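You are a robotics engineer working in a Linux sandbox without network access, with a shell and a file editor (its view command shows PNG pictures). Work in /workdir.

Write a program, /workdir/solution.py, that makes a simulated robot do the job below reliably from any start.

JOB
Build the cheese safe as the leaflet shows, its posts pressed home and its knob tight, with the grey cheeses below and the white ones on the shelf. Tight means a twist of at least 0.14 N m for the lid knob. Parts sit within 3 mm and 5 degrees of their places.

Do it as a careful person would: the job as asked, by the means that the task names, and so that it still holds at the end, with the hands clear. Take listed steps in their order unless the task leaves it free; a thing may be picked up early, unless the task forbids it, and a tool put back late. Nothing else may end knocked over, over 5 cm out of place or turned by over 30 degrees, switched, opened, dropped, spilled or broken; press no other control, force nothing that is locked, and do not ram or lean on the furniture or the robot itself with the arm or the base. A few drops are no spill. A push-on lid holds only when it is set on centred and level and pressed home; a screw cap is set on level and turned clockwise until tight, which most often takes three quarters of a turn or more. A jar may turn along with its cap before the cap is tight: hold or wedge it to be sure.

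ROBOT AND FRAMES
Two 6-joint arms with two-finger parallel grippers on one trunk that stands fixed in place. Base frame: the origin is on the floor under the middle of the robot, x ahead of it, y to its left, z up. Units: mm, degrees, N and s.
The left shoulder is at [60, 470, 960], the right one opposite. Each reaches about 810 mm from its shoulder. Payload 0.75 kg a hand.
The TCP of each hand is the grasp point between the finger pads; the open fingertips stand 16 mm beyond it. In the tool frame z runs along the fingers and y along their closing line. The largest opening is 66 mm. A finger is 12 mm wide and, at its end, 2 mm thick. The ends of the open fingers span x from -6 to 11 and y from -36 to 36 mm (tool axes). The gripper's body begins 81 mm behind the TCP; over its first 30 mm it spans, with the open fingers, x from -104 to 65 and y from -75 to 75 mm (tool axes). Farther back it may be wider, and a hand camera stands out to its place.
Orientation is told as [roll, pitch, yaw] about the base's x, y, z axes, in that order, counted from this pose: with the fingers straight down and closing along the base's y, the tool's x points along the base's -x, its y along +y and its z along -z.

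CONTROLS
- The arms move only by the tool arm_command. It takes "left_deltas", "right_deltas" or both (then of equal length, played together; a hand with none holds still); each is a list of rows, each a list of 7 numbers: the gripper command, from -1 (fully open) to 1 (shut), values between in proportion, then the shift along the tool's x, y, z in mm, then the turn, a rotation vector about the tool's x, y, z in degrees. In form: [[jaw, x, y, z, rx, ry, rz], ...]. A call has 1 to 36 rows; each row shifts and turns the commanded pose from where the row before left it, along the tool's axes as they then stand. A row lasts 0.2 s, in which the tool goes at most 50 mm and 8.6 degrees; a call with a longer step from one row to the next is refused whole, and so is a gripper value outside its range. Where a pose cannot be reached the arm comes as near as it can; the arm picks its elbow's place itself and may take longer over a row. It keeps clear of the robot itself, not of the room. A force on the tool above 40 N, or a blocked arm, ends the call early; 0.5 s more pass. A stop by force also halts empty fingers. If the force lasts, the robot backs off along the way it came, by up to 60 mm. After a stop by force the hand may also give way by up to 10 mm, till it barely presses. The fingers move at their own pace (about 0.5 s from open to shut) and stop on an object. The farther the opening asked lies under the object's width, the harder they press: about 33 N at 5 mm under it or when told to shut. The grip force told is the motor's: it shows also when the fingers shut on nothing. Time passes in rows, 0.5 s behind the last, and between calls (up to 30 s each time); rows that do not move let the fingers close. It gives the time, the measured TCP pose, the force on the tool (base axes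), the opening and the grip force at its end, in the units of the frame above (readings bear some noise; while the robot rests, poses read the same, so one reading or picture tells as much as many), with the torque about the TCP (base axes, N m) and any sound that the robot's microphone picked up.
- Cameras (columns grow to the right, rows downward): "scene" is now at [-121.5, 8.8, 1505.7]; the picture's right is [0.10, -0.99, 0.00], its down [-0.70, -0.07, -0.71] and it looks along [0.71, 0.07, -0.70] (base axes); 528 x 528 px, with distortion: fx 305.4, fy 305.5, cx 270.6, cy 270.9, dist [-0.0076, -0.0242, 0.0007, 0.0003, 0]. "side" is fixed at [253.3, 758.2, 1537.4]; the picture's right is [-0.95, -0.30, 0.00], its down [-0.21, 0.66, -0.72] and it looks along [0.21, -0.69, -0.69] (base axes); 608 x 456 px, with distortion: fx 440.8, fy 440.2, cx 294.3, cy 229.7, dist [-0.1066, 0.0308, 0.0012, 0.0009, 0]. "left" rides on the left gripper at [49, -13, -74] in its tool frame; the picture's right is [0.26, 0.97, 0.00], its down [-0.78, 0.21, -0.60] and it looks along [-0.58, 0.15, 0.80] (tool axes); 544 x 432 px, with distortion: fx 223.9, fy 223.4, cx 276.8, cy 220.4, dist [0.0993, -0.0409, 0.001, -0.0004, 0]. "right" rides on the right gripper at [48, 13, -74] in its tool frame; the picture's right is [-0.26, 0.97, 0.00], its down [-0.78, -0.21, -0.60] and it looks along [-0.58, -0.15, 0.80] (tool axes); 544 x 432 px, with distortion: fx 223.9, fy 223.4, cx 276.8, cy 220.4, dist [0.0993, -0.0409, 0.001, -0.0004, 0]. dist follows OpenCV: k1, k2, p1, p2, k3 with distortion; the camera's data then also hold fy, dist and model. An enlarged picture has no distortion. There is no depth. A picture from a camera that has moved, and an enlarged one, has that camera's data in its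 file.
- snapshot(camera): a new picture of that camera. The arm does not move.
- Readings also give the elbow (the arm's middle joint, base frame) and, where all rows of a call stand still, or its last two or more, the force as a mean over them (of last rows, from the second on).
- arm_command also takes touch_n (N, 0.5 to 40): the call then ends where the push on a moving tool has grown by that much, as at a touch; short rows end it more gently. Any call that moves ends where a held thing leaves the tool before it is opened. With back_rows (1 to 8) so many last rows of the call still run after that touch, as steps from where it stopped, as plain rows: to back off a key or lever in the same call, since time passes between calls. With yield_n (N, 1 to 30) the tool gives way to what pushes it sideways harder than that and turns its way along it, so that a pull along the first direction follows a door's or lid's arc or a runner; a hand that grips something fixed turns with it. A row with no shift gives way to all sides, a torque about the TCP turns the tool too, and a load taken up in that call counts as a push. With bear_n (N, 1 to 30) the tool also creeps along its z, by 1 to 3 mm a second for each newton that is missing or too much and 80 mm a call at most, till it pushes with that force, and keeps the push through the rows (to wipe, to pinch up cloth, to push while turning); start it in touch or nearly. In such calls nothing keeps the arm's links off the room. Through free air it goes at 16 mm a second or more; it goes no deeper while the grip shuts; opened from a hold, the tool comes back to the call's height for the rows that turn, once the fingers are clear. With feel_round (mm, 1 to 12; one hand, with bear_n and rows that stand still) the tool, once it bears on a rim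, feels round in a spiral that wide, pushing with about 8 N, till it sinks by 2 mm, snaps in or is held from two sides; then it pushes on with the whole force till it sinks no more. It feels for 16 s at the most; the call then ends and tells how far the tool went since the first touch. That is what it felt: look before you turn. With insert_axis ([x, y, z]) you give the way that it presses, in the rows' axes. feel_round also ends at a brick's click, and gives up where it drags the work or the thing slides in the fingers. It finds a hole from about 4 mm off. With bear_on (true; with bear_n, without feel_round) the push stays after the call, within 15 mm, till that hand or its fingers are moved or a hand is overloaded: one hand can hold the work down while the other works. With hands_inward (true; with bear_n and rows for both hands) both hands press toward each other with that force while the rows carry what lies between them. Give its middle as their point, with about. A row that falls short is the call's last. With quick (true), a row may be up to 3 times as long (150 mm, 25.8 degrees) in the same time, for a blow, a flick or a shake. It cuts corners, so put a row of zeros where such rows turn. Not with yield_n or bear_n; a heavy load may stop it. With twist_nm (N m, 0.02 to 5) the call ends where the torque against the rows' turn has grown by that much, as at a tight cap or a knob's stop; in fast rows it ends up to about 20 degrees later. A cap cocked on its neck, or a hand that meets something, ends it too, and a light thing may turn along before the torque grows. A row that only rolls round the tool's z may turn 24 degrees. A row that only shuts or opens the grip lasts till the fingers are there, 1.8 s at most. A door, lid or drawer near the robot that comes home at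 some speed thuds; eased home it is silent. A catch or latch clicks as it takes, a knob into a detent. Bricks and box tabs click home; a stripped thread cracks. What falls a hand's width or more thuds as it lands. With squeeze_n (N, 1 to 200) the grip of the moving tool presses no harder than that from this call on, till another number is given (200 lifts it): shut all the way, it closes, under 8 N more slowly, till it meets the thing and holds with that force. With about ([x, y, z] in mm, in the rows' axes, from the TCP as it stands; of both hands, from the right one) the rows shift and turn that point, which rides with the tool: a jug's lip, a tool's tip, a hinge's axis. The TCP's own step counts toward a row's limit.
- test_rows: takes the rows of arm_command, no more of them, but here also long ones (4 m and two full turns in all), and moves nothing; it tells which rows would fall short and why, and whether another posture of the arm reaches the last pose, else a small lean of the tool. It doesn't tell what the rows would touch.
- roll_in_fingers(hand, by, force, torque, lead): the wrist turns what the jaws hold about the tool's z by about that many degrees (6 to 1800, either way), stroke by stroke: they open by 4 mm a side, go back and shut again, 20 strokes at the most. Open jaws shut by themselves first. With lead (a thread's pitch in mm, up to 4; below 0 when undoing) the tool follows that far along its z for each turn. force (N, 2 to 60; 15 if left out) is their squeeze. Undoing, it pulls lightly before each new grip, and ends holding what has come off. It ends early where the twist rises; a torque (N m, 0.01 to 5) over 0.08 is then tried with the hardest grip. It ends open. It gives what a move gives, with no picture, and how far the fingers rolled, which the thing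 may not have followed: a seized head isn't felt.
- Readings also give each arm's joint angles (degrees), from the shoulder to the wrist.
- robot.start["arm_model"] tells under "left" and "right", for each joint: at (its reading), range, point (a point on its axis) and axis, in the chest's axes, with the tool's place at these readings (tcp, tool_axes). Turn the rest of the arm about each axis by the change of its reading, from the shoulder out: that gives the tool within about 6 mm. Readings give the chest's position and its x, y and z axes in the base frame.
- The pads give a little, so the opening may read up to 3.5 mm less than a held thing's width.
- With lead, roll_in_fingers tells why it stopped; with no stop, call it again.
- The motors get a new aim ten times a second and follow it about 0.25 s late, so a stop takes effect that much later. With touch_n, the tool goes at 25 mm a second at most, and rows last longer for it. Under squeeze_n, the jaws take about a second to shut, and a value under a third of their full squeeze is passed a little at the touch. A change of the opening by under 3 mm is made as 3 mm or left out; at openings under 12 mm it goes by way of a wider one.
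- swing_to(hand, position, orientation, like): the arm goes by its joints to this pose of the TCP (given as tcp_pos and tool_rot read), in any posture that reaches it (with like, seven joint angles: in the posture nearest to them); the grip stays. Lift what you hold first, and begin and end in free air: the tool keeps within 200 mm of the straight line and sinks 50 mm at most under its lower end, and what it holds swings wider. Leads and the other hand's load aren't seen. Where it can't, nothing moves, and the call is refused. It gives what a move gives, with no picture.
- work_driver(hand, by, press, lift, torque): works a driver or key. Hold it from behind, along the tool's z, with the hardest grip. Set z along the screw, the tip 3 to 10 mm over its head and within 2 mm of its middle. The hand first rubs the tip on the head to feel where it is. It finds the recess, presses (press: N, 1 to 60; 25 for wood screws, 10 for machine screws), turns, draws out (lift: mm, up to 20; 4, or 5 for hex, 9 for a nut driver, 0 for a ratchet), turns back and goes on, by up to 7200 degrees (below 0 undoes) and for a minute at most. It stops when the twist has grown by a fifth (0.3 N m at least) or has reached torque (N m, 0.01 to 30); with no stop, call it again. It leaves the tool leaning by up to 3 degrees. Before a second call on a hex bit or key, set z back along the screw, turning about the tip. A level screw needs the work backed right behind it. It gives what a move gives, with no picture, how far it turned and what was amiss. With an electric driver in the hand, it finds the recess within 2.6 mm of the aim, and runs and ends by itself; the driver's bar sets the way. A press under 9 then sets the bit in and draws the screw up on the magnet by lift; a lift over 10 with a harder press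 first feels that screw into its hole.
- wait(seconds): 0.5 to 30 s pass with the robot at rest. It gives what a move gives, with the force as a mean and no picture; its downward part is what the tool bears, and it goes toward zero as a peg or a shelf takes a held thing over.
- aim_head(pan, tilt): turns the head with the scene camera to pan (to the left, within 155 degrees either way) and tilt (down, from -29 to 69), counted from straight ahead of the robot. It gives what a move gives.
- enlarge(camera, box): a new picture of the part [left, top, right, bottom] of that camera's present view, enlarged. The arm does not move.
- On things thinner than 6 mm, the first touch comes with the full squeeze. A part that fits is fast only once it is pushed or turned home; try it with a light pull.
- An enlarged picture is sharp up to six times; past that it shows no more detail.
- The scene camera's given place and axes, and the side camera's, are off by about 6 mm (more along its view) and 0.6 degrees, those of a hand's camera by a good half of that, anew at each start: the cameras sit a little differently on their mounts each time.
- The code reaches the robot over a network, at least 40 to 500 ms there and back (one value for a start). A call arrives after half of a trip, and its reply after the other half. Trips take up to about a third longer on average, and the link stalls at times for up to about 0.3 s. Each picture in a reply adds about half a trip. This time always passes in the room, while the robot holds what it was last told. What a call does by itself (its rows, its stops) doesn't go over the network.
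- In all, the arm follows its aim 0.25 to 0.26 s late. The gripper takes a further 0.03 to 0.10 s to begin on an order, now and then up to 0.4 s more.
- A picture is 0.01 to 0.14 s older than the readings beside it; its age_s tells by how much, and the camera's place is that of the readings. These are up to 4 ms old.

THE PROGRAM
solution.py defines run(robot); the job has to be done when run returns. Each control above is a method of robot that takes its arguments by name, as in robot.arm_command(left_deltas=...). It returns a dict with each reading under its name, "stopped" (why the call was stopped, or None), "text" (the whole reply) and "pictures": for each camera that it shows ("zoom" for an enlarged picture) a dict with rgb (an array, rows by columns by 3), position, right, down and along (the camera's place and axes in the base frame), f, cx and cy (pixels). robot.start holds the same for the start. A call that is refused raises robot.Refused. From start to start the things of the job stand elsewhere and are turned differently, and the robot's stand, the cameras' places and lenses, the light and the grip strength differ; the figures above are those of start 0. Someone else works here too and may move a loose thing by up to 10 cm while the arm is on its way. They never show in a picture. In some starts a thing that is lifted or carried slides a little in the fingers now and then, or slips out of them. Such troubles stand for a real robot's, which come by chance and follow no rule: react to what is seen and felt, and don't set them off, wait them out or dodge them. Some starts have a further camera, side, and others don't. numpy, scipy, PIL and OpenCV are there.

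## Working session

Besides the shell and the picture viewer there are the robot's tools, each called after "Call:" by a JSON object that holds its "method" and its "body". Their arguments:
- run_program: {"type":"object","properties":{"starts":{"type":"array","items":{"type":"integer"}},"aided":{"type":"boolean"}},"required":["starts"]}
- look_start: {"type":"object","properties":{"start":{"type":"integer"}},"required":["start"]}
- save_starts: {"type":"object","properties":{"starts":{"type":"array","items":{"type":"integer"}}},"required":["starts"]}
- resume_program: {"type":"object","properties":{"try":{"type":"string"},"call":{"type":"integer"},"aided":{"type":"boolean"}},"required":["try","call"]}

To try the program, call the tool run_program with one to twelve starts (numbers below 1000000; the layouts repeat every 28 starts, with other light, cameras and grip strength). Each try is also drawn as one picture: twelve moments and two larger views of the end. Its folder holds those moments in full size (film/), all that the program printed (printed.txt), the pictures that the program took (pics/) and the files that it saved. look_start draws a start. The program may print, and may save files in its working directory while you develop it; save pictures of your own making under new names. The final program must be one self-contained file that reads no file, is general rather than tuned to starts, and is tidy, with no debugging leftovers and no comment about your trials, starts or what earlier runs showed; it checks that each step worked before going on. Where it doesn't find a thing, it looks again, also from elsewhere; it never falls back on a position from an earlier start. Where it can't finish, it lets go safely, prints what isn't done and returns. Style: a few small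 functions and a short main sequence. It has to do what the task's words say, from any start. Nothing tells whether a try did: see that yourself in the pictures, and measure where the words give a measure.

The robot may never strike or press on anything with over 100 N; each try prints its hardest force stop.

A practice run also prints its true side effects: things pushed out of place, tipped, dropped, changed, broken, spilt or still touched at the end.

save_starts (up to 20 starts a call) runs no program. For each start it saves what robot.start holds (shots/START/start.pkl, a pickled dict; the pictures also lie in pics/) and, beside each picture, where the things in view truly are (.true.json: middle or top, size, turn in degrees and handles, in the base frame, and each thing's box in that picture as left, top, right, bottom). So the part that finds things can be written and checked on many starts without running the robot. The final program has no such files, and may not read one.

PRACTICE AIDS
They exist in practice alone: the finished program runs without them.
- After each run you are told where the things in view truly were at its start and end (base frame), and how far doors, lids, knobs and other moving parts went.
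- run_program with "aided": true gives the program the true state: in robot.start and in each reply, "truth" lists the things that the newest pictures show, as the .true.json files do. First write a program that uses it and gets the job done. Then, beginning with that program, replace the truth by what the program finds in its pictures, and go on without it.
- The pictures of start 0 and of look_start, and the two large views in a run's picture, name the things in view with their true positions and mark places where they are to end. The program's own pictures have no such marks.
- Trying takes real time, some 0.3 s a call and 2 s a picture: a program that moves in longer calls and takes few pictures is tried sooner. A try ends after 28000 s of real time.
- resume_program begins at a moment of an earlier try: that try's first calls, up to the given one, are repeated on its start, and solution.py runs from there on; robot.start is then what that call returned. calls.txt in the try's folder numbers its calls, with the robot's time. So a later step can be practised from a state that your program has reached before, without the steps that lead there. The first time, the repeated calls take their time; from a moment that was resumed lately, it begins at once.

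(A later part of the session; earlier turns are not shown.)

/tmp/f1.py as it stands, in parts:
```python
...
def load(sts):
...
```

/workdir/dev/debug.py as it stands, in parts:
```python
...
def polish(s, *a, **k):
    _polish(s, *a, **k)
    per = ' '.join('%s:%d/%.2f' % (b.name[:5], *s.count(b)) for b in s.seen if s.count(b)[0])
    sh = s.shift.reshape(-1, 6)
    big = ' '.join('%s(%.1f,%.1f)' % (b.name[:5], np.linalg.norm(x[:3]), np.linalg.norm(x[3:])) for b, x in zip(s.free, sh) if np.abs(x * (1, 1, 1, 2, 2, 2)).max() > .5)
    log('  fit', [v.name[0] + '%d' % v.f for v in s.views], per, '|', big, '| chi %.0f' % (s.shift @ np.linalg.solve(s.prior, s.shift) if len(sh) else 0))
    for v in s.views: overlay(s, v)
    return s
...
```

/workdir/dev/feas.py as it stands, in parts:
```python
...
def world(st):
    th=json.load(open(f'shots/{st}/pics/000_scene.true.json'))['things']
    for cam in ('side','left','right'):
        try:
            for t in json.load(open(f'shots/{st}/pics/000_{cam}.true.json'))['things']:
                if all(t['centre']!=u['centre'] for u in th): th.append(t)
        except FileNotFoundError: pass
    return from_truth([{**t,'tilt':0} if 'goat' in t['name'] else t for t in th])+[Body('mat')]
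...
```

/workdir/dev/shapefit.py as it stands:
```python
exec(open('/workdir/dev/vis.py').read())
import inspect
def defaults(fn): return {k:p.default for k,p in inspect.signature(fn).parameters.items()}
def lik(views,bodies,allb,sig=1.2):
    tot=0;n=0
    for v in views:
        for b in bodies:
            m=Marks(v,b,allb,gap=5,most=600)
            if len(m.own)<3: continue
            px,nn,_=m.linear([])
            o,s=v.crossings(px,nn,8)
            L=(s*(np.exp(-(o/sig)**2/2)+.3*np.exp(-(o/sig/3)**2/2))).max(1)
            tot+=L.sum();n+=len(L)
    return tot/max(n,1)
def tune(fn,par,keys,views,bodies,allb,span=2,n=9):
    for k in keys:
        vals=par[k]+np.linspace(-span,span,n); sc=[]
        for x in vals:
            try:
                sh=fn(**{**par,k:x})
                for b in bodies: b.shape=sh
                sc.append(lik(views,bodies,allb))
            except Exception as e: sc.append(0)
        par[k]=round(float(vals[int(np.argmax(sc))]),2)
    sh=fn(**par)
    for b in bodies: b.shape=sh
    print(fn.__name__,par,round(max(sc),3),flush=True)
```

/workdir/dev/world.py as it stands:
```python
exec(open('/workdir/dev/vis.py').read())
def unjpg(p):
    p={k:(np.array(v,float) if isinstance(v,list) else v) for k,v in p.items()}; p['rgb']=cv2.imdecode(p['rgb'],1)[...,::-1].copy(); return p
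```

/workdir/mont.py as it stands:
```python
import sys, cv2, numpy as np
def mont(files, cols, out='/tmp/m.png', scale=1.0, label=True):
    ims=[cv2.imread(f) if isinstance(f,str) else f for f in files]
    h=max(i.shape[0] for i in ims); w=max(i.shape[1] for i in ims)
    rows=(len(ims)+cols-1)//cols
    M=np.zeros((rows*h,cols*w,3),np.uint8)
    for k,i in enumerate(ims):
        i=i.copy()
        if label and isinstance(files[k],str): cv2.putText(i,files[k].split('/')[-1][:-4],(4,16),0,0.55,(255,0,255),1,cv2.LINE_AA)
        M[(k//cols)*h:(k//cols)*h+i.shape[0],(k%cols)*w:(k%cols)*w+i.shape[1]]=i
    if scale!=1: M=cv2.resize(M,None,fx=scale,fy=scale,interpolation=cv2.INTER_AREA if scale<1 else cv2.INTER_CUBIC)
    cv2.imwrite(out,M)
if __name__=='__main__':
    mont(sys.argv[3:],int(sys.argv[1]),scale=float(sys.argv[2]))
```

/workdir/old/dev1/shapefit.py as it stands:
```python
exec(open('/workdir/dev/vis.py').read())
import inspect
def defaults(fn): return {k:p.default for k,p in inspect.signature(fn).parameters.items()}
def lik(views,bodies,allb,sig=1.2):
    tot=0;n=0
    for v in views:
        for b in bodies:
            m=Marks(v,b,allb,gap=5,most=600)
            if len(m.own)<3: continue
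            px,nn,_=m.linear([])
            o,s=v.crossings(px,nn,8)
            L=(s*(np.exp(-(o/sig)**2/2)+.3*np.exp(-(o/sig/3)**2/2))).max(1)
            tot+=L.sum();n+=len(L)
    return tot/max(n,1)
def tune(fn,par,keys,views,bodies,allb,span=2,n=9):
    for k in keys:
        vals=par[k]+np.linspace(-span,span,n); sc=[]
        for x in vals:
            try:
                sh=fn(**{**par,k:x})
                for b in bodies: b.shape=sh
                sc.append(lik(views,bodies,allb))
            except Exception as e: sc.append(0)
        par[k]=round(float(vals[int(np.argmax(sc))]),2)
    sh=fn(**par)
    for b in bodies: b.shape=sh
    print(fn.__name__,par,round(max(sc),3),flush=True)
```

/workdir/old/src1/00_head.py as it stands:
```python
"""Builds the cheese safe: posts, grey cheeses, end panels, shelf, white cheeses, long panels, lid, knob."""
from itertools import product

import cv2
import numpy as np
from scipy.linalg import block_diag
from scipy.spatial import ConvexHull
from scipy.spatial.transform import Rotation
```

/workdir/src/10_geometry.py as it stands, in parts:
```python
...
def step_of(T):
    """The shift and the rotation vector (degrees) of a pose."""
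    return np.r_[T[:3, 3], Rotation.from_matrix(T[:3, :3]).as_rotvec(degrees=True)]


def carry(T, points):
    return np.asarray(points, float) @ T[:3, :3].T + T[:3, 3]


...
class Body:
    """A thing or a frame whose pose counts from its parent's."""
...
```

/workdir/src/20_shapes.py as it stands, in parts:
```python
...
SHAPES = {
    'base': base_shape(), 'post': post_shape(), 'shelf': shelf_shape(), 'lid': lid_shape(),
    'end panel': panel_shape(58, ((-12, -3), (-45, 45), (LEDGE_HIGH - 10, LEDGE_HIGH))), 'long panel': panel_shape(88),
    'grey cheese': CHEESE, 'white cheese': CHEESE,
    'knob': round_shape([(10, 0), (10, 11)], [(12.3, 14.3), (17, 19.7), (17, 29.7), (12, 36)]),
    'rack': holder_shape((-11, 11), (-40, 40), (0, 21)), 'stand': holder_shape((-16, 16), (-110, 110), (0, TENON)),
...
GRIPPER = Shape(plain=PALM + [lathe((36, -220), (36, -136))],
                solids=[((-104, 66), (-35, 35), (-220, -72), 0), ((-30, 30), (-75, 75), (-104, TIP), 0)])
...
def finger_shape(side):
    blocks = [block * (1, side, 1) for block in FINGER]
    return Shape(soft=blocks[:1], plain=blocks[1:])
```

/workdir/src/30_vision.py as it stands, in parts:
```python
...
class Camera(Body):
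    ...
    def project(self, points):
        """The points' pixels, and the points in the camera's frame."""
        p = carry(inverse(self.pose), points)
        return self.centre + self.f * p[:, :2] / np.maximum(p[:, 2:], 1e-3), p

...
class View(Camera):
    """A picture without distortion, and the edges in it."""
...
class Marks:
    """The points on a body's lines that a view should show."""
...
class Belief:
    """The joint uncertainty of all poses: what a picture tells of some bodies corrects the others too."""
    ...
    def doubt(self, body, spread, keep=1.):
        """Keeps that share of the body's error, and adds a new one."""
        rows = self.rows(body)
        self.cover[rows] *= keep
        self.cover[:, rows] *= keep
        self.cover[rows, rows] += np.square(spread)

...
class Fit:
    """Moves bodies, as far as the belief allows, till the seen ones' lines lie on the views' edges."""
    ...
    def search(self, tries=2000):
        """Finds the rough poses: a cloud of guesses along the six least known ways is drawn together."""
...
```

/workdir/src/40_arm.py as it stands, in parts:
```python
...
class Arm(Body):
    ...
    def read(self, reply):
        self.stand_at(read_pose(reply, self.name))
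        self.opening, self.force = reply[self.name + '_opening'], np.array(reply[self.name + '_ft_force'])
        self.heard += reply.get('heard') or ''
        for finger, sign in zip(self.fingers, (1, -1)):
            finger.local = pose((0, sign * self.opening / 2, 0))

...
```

```bash
cd /workdir; python3 mont.py 2 0.8 runs/015_start2/ov/0{071,134}.jpg; awk '$1>=128 && $1<=144' runs/015_start2/log.txt | grep -v TRUTH | cut -c1-200
```

```text
 128  299.1   fit ['r221'] post:220/0.88 | post(2.1,1.1) | chi 5
 128  299.1   fit ['r221'] base:100/0.96 end p:19/0.63 long :10/0.90 shelf:21/0.57 grey :14/0.64 grey :13/0.69 white:15/1.00 white:8/0.75 post:7/0.29 post:76/1.00 |  | chi 1
 128  299.1 > line_up
 130  314.3   move r 35 at [488.1 -65.8 922.7] err [-1.27 -0.12 -1.01] [-0.   0.3  0.2] F [0.2 0.9 0.1] op 22.9  
 131  314.3   fit ['r221'] post:220/0.93 |  | chi 1
 131  314.3   fit ['r221'] base:79/0.89 end p:69/0.68 long :23/0.78 end p:208/0.77 long :57/0.88 white:4/1.00 lid:30/1.00 post:152/0.95 post:64/0.94 post:25/0.96 | hand(0.9,0.3) | chi 2
 132  316.1   move r 1 at [487.9 -63.5 911.7] err [-1.37  2.16 -1.1 ] [0.04 0.07 0.32] F [-1.7 -1.3 -0.8] op 22.9  
 133  317.2   move r 1 at [488.7 -64.7 911.8] err [-0.51  1.   -0.99] [-0.61 -0.06  0.39] F [ 1.8  2.1 -1.9] op 22.9  
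 134  317.2   fit ['r221'] post:220/0.93 | post(0.1,0.3) | chi 0
 134  317.2   fit ['r221'] base:85/0.91 end p:52/0.79 long :23/0.91 end p:197/0.77 long :46/0.87 grey :7/0.86 lid:30/0.93 post:138/0.95 post:59/0.92 post:23/0.91 |  | chi 1
 135  318.9   move r 1 at [490.1 -63.9 911.5] err [0.98 1.81 3.74] [ 0.35 -0.27  0.09] F [-0.5 -0.8  0.8] op 22.9  
 136  320.0   move r 1 at [489.7 -66.  907.3] err [ 0.59 -0.31 -0.44] [-0.01 -0.16 -0.19] F [-0.1  0.2  0.4] op 22.9  
 137  321.0   move r 1 at [489.4 -66.6 906. ] err [ 0.28 -0.87 -1.77] [-0.35  0.22 -0.11] F [ 1.2  2.1 -2. ] op 22.9  
 138  322.1   move r 1 at [489.3 -65.6 906.8] err [ 0.14  0.09 -0.98] [-0.08 -0.06  0.13] F [ 2.3  2.8 -0.8] op 22.9  
 139  323.1   move r 1 at [489.1 -65.6 907.2] err [-0.01  0.14 -0.55] [-0.35  0.02  0.09] F [ 0.9  1.4 -1.6] op 22.9  
 139  323.1 REL [-0.2   0.02 19.45  0.02  0.35  0.09]
 139  323.1 > feel_in
 140  324.6   move r 3 at [488.2 -64.4 902.9] err [-0.97  1.28  4.13] [-0.23 -0.14  0.4 ] F [0.9 0.5 2.6] op 22.9  {'free': False}
 141  328.0   move r 13 at [487.8 -64.7 902.5] err [-1.35  0.96  0.57] [0.25 0.09 0.27] F [0.9 0.6 4.1] op 22.9  {'push': (0, 0, -3), 'free': False}
 142  331.5   move r 13 at [487.8 -64.3 901.8] err [-1.29  1.4   0.3 ] [ 0.27 -0.11  0.18] F [2.4 1.6 4.1] op 22.9  {'push': (0, 0, -3), 'free': False}
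 143  334.9   move r 13 at [485.8 -64.4 896.1] err [-3.33  1.27 -4.64] [0.08 0.61 0.33] F [2.1 0.8 1.7] op 22.9  {'push': (0, 0, -3), 'free': False}
 143  334.9 REL [ 1.38  3.97  8.33  0.61 -0.08  0.33]
 144  336.2   move r 2 at [486.7 -63.4 890.2] err [-2.45  2.26  1.47] [-0.12  0.33  0.42] F [-2.  -2.4  1. ] op 22.9  {'free': False}
 144  336.2 > press
```

View /tmp/m.png

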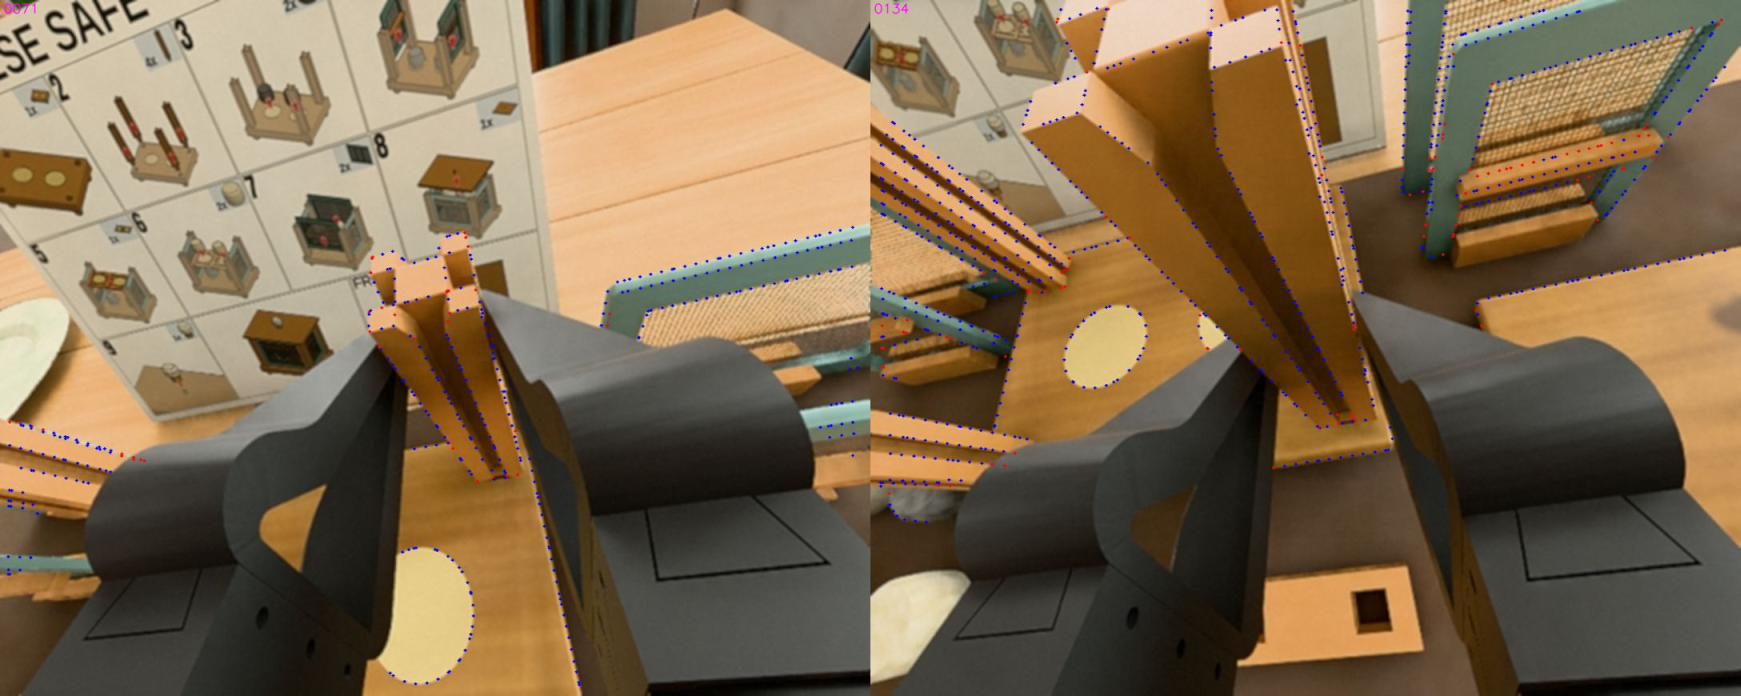

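```bash
cd /workdir; cat > dev/off.py <<'EOF'
# offline tools on dumped views
exec(open('/workdir/dev/world.py').read())
def loadview(f):
    d=pickle.load(open(f,'rb')); d['rgb']=cv2.imdecode(d['rgb'],1)[...,::-1].copy()
    cam=Body(d['name'],None,d['T']); v=View(d,cam); B=[]; k=0
    for n,T,par in d['bodies']:
        if n=='finger': sh=FSH[k%2]; k+=1
        else: sh=GRIPPER if n=='hand' else SHAPES[n]
        b=Body(n,sh,T); b.par=par; B.append(b)
    v.truth=d['truth']
    return v,cam,B
FSH=[finger_shape(1),finger_shape(-1)]
def fit(views,seen,B,spreads,search=True,**k):
    bel=Belief()
    for b,s in spreads.items(): bel.doubt(b,s)
    f=Fit(views,seen,B,bel)
    return (f.search() if search else f).polish(**k)
def crop(v,B,bodies,box,s):
    x0,y0,x1,y1=box
    im=cv2.resize(v.rgb[y0:y1,x0:x1,::-1].copy(),None,fx=s,fy=s,interpolation=cv2.INTER_CUBIC)
    for b in bodies:
        m=Marks(v,b,B,gap=3,most=3000)
        for p in v.project(carry(b.pose,m.own))[0]: cv2.circle(im,tuple(int(x) for x in ((p-(x0,y0)+.5)*s-.5)*16),20,(255,0,0),-1,cv2.LINE_AA,4)
    return im
EOF
python3 - <<'EOF'
exec(open('/workdir/dev/off.py').read())
v,cam,B=loadview('runs/015_start2/views/0071.pkl')
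bs=[b for b in B if b.par=='hand' or b.name=='base']
a=crop(v,B,bs,(215,135,355,325),6);b=crop(v,B,[],(215,135,355,325),6)
cv2.imwrite('/tmp/m.png',np.hstack([a,b]))
for b in bs: print(b.name,step_of(b.pose))
EOF
```

```text
base [560.05  29.86 828.01   0.01  -0.01  -0.04]
post [623.94 -68.27 851.62  -0.15   0.17  90.31]
finger [ 400.32  708.47 1137.91  -42.58  149.4     9.77]
finger [ 423.37  671.35 1137.81  -42.58  149.4     9.77]
finger [ 618.28  -79.43  959.03 -147.33    0.15 -103.03]
finger [ 618.26  -56.53  959.13 -147.33    0.15 -103.03]
```

View /tmp/m.png

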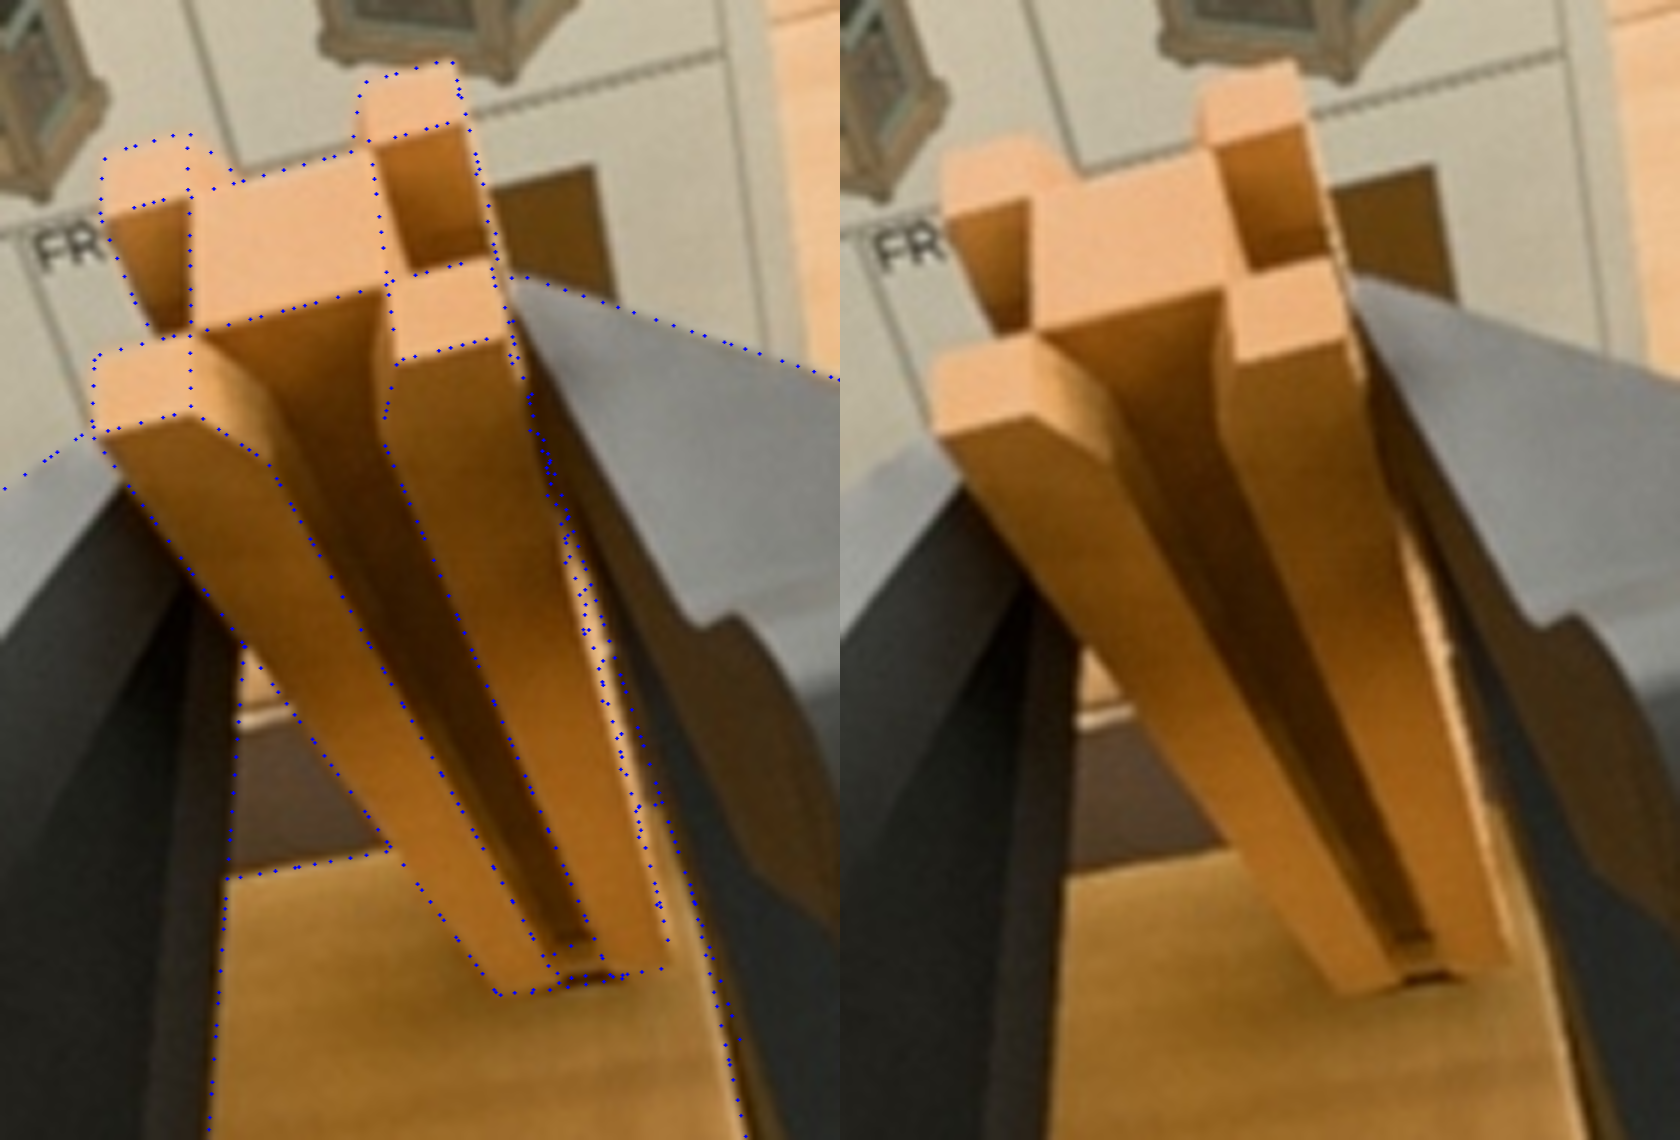

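```bash
cd /workdir && ls && wc -l src/*.py dev/*.py
```

```text
dev
mk.sh
mont.py
old
pics
runs
shots
solution.py
src
start0
   17 src/00_head.py
  189 src/10_geometry.py
   78 src/20_shapes.py
  242 src/30_vision.py
  204 src/40_arm.py
  106 src/50_plan.py
   89 src/60_bench.py
  181 src/70_skills.py
    2 src/90_main.py
  123 dev/debug.py
   34 dev/ex.py
   17 dev/exp.py
   98 dev/feas.py
   15 dev/geo.py
   24 dev/off.py
   17 dev/plot.py
   27 dev/shapefit.py
   27 dev/vis.py
    3 dev/world.py
 1493 total
```

```bash
cd /workdir && cat src/00_head.py src/10_geometry.py src/20_shapes.py
```

```text
"""Builds the cheese safe: posts, grey cheeses, end panels, shelf, white cheeses, long panels, lid, knob.

Every part is a known shape. The shapes are fitted to the edges in the cameras' pictures, which gives the
parts' poses and the hands' true poses. Grips and ways are chosen by reach and clearance, and the joints'
sag and friction are learnt as the arms move. Units: mm, degrees, N.
"""
from itertools import product

import cv2
import numpy as np
from scipy.spatial import ConvexHull
from scipy.spatial.transform import Rotation


class Trouble(Exception):
    """A step did not work."""

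# ---------------------------------------------------------------- geometry

def unit(v):
    return v / np.maximum(np.linalg.norm(v, axis=-1, keepdims=True), 1e-9)


def pose(at=(0, 0, 0), turn=(0, 0, 0)):
    """A 4 x 4 pose from a place and a rotation matrix or a rotation vector in degrees."""
    T = np.eye(4)
    T[:3, :3] = turn if np.ndim(turn) == 2 else cv2.Rodrigues(np.radians(turn))[0]
    T[:3, 3] = at
    return T


def spin(yaw, at=(0, 0, 0)):
    return pose(at, (0, 0, yaw))


def inverse(T):
    return pose(-T[:3, :3].T @ T[:3, 3], T[:3, :3].T)


def step_of(T):
    """The shift and the rotation vector (degrees) of a pose."""
    return np.r_[T[:3, 3], Rotation.from_matrix(T[:3, :3]).as_rotvec(degrees=True)]


def carry(T, points):
    return np.asarray(points, float) @ T[:3, :3].T + T[:3, 3]


def yaw_of(T):
    return np.degrees(np.arctan2(T[1, 0], T[0, 0]))


def lean_of(T):
    return np.degrees(np.arccos(np.clip(T[2, 2], -1, 1)))


def wrap(angle, period=360):
    return (angle + period / 2) % period - period / 2


def box(xs, ys, zs):
    return np.array(list(product(xs, ys, zs)), float)


def ring(radius, z, x=0, y=0, count=48):
    a = np.linspace(0, 2 * np.pi, count, endpoint=False)
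    return np.c_[x + radius * np.cos(a), y + radius * np.sin(a), np.full(count, float(z))]


def lathe(*profile):
    return np.vstack([ring(radius, z) for radius, z in profile])


def rounded(xs, ys, zs, radius):
    ball = unit(box(*[(-1, -.4, 0, .4, 1)] * 3))
    ball = ball[np.abs(box(*[(-1, -.4, 0, .4, 1)] * 3)).max(1) == 1]
    core = box(*[(lo + radius, hi - radius) for lo, hi in (xs, ys, zs)])
    return (core[:, None] + radius * ball).reshape(-1, 3)


def taper(one, two):
    """The corners of a block between two rectangles, each given by its ranges in x and y and its z."""
    return np.stack([box(xs, ys, [z]) for xs, ys, z in (one, two)], 1).reshape(8, 3)


def skin(corners, gap=11):
    """Points spread over the faces of a block with eight corners."""
    corners = corners.reshape(2, 2, 2, 3)
    counts = [int(np.linalg.norm(np.diff(corners, axis=k), axis=-1).max() / gap) + 2 for k in range(3)]
    share = box(*[np.linspace(0, 1, count) for count in counts])
    share = share[(share % 1 == 0).any(1)]
    return np.einsum('ni,nj,nk,ijkd->nd', *np.stack([1 - share.T, share.T], 2), corners)


def strew(a, b, gap):
    """Points along the segments a-b, with the segments' directions."""
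    count = np.ceil(np.linalg.norm(b - a, axis=1) / gap).astype(int)
    which = np.repeat(np.arange(len(a)), count)
    share = (np.arange(len(which)) - np.repeat(np.cumsum(count) - count, count) + .5) / count[which]
    return a[which] + share[:, None] * (b - a)[which], unit(b - a)[which], which


class Block:
    """A convex piece of a thing."""

    def __init__(self, points):
        self.hull = ConvexHull(points)
        self.points = points[self.hull.vertices]
        self.planes = np.unique(self.hull.equations.round(4), axis=0)
        if len(self.planes) > 40:
            normals = unit(box(*[(-1, 0, 1)] * 3))
            normals = np.vstack([normals[normals.any(1)], ring(1, 0, count=24)])
            self.planes = np.c_[normals, -(self.points @ normals.T).max(0)]
        self.middle = (self.points.min(0) + self.points.max(0)) / 2
        self.radius = np.linalg.norm(self.points - self.middle, axis=1).max()

    def gap(self, points):
        return (points @ self.planes[:, :3].T + self.planes[:, 3]).max(-1)

    def hides(self, eye, points, slack=.15):
        """Which points the block hides from the eye."""
        rays = points - eye
        near = np.linalg.norm(np.cross(unit(rays), self.middle - eye), axis=1) < self.radius
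        rate = rays[near] @ self.planes[:, :3].T
        cut = -(self.planes[:, :3] @ eye + self.planes[:, 3] + slack) / np.where(rate == 0, 1e-9, rate)
        enter = np.where(rate < 0, cut, 0).max(1, initial=0)
        near[near] = enter < np.where(rate >= 0, cut, 1).min(1, initial=1)
        return near

    def creases(self):
        """Points on the sharp edges, their directions and the normals of the two faces."""
        hull = self.hull
        face, corner = np.nonzero(hull.neighbors > np.arange(len(hull.neighbors))[:, None])
        one, two = hull.equations[face, :3], hull.equations[hull.neighbors[face, corner], :3]
        sharp = (one * two).sum(1) < .85
        ends = [hull.points[hull.simplices[face, (corner + k) % 3]][sharp] for k in (1, 2)]
        points, ways, which = strew(*ends, .7)
        return points, ways, one[sharp][which], two[sharp][which]


class Shape:
    """Sharp blocks show their edges, soft ones their outline, plain ones only hide things.

    The solids (ranges in x, y and z, and a radius for the upright edges) are the room that it takes.
    """

    def __init__(self, sharp=(), soft=(), plain=(), drawn=(), solids=()):
        sharp, self.soft, plain = ([Block(b) for b in kind] for kind in (sharp, soft, plain))
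        self.blocks, self.solids = sharp + self.soft + plain, solids
        self.points = np.vstack([block.points for block in self.blocks])
        self.bounds = box(*zip(self.points.min(0), self.points.max(0)))
        lines = [strew(loop, np.roll(loop, -1, 0), .7)[:2] for loop in drawn]
        for block in sharp:
            points, ways, one, two = block.creases()
            shut = [self.gap(points + .3 * side) < 0 for side in (one - two, two - one, one + two)]
            real = (shut[0] == shut[1]) & ~shut[2]
            lines.append((points[real], ways[real]))
        self.edges = [np.vstack([line[k] for line in lines] + [np.zeros((0, 3))]) for k in (0, 1)]

    def gap(self, points):
        return np.min([block.gap(points) for block in self.blocks], axis=0)

    def lines(self, eye):
        """The points and directions of the lines that an eye there sees."""
        seen = ~np.any([b.hides(eye, self.edges[0]) for b in self.blocks], axis=0)
        found = [[part[seen] for part in self.edges]]
        for block in self.soft:
            rays, ahead = block.points - eye, unit(block.middle - eye)
            if (rays @ ahead).min() > 1:
                flat = (rays / (rays @ ahead)[:, None]) @ np.linalg.svd(ahead[None])[2][1:].T
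                loop = block.points[ConvexHull(flat).vertices]
                points, ways, _ = strew(loop, np.roll(loop, -1, 0), .7)
                others = [b for b in self.blocks if b is not block]
                seen = ~np.any([b.hides(eye, points, -.3) for b in others] + [np.zeros(len(points))], axis=0)
                found.append((points[seen], ways[seen]))
        return [np.vstack([line[k] for line in found]) for k in (0, 1)]


class Body:
    """A thing or a frame whose pose counts from its parent's."""

    def __init__(self, name, shape=None, local=np.eye(4), parent=None):
        self.name, self.shape, self.local, self.parent = name, shape, local, parent

    @property
    def pose(self):
        return self.local if self.parent is None else self.parent.pose @ self.local

    @property
    def at(self):
        return self.pose[:3, 3]

    def line(self):
        """The body and all that it rides on."""
        return [self] + (self.parent.line() if self.parent else [])

    def put(self, T, parent):
        self.local, self.parent = inverse(parent.pose) @ T, parent

    def rates(self):
        """Its shift and turn, in its own axes, for a step in each of its six unknowns."""
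        return np.eye(6)

    def nudge(self, step):
        self.local = self.local @ pose(step[:3], step[3:])

# ---------------------------------------------------------------- the kit and the gripper

POST_HIGH, TENON, HIGH, POST_X, POST_Y, DISC_Y = 130, 16, 128, 65, 95, 45
BASE_HIGH, LEDGE_HIGH, SHELF_THICK, LID_UNDER, LID_TOP = 42, 64, 4.6, 6, 16
CORNERS = box((POST_X, -POST_X), (POST_Y, -POST_Y), [0])


def base_shape():
    holes = [corner + 7.3 * np.array([[1, 1, 0], [-1, 1, 0], [-1, -1, 0], [1, -1, 0]]) for corner in CORNERS]
    return Shape(soft=[rounded((-85, 85), (-115, 115), (-25, 0), 3)],
                 drawn=holes + [ring(28, 0, y=y) for y in (-DISC_Y, DISC_Y)],
                 solids=[((-85, 85), (-115, 115), (-BASE_HIGH, 0), 0)])


def post_shape():
    horn = np.vstack([box((3.5, 12), (3.5, 12), (0, POST_HIGH - 6)), box((6, 12), (6, 12), [POST_HIGH])])
    middle = [box((-6, 6), (-6, 6), (0, POST_HIGH - .2)), box((-7, 7), (-7, 7), (-TENON, 0))]
    return Shape(sharp=[carry(spin(yaw), horn) for yaw in (0, 90, 180, 270)] + middle,
                 solids=[((-12, 12), (-12, 12), (0, POST_HIGH), 0), ((-7, 7), (-7, 7), (-TENON, 0), 0)])


def panel_shape(half, *ledges):
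    inner = half - 17
    stile = np.vstack([box((-3, 3), (inner, half - 3), (0, HIGH)), box((-3, 3), (inner, half), (3, HIGH - 3))])
    rails = [box((-3, 3), (-inner, inner), zs) for zs in ((0, 17), (HIGH - 17, HIGH))]
    return Shape(sharp=[stile, stile * (1, -1, 1)] + rails + [box(*ledge) for ledge in ledges],
                 plain=[box((-.3, .3), (-inner, inner), (17, HIGH - 17))],
                 solids=[(*ranges, 0) for ranges in (((-3, 3), (-half, half), (0, HIGH)), *ledges)])


def shelf_shape():
    slats = [box((-90.5, 90.5), (y - 8.2, y + 8.2), (0, 4)) for y in range(-42, 43, 21)]
    battens = [box((x - 6, x + 6), (-50.5, 50.5), (4, 7)) for x in (-84, 0, 84)]
    return Shape(sharp=slats + battens, soft=[lathe((6, 7), (6, 23)), lathe((6, 22), (9, 26), (9, 38), (6, 42))],
                 plain=[lathe((28, 4), (28, SHELF_THICK)) + (x, 0, 0) for x in (-DISC_Y, DISC_Y)],
                 drawn=[ring(28, SHELF_THICK, x=x) for x in (-DISC_Y, DISC_Y)],
                 solids=[((-90.5, 90.5), (-50.5, 50.5), (0, 6), 0), ((-9, 9), (-9, 9), (0, 42), 9)])


def lid_shape():
    return Shape(soft=[rounded((-85, 85), (-115, 115), (LID_UNDER, LID_TOP), 2), lathe((4, LID_TOP), (4, 25), (3, 26))],
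                 solids=[((-85, 85), (-115, 115), (LID_UNDER, LID_TOP), 0)])


def round_shape(*profiles):
    radius, high = np.vstack(profiles).max(0)
    return Shape(soft=[lathe(*profile) for profile in profiles],
                 solids=[((-radius, radius), (-radius, radius), (0, high), radius)])


def holder_shape(*ranges):
    return Shape(plain=[box(*ranges)], solids=[(*ranges, 0)])


CHEESE = round_shape([(20.3, 0), (23, 3), (24.5, 12), (24.5, 20), (23, 29), (20.3, 32)])
SHAPES = {
    'base': base_shape(), 'post': post_shape(), 'shelf': shelf_shape(), 'lid': lid_shape(),
    'end panel': panel_shape(58, ((-12, -3), (-45, 45), (LEDGE_HIGH - 10, LEDGE_HIGH))), 'long panel': panel_shape(88),
    'grey cheese': CHEESE, 'white cheese': CHEESE,
    'knob': round_shape([(10, 0), (10, 11)], [(12.3, 14.3), (17, 19.7), (17, 29.7), (12, 36)]),
    'rack': holder_shape((-11, 11), (-40, 40), (0, 21)), 'stand': holder_shape((-16, 16), (-110, 110), (0, TENON)),
    'table': holder_shape((300, 1200), (-1000, 1000), (-60, 0))}

WIDEST, TIP = 66, 15.7
FINGER = [taper(((-2, 8.1), (0, 1.5), TIP), ((-20.4, 18), (5.25, 23.9), -35)),
          taper(((-20.4, 18), (5.25, 23.9), -35), ((-28, 30), (6, 29), -56)), box((-26, 28), (6, 24), (-81, -56))]
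PALM = [box((-28, 28), (-75, 75), (-104, -80)), box((-58, 28), (-21, 21), (-136, -104)),
        taper(((-104, -60), (-31, 31), -96), ((-100, -56), (-31, 31), -132))]
GRIPPER = Shape(plain=PALM + [lathe((36, -220), (36, -136))],
                solids=[((-104, 66), (-35, 35), (-220, -72), 0), ((-30, 30), (-75, 75), (-104, TIP), 0)])
FINGER_SKIN = np.vstack([skin(block, 10) for block in FINGER])
PALM_SKIN = np.vstack([skin(block, 14) for block in PALM + [box((44, 66), (-23, 23), (-95, -72))]])


def finger_shape(side):
    blocks = [block * (1, side, 1) for block in FINGER]
    return Shape(soft=blocks[:1], plain=blocks[1:])
```

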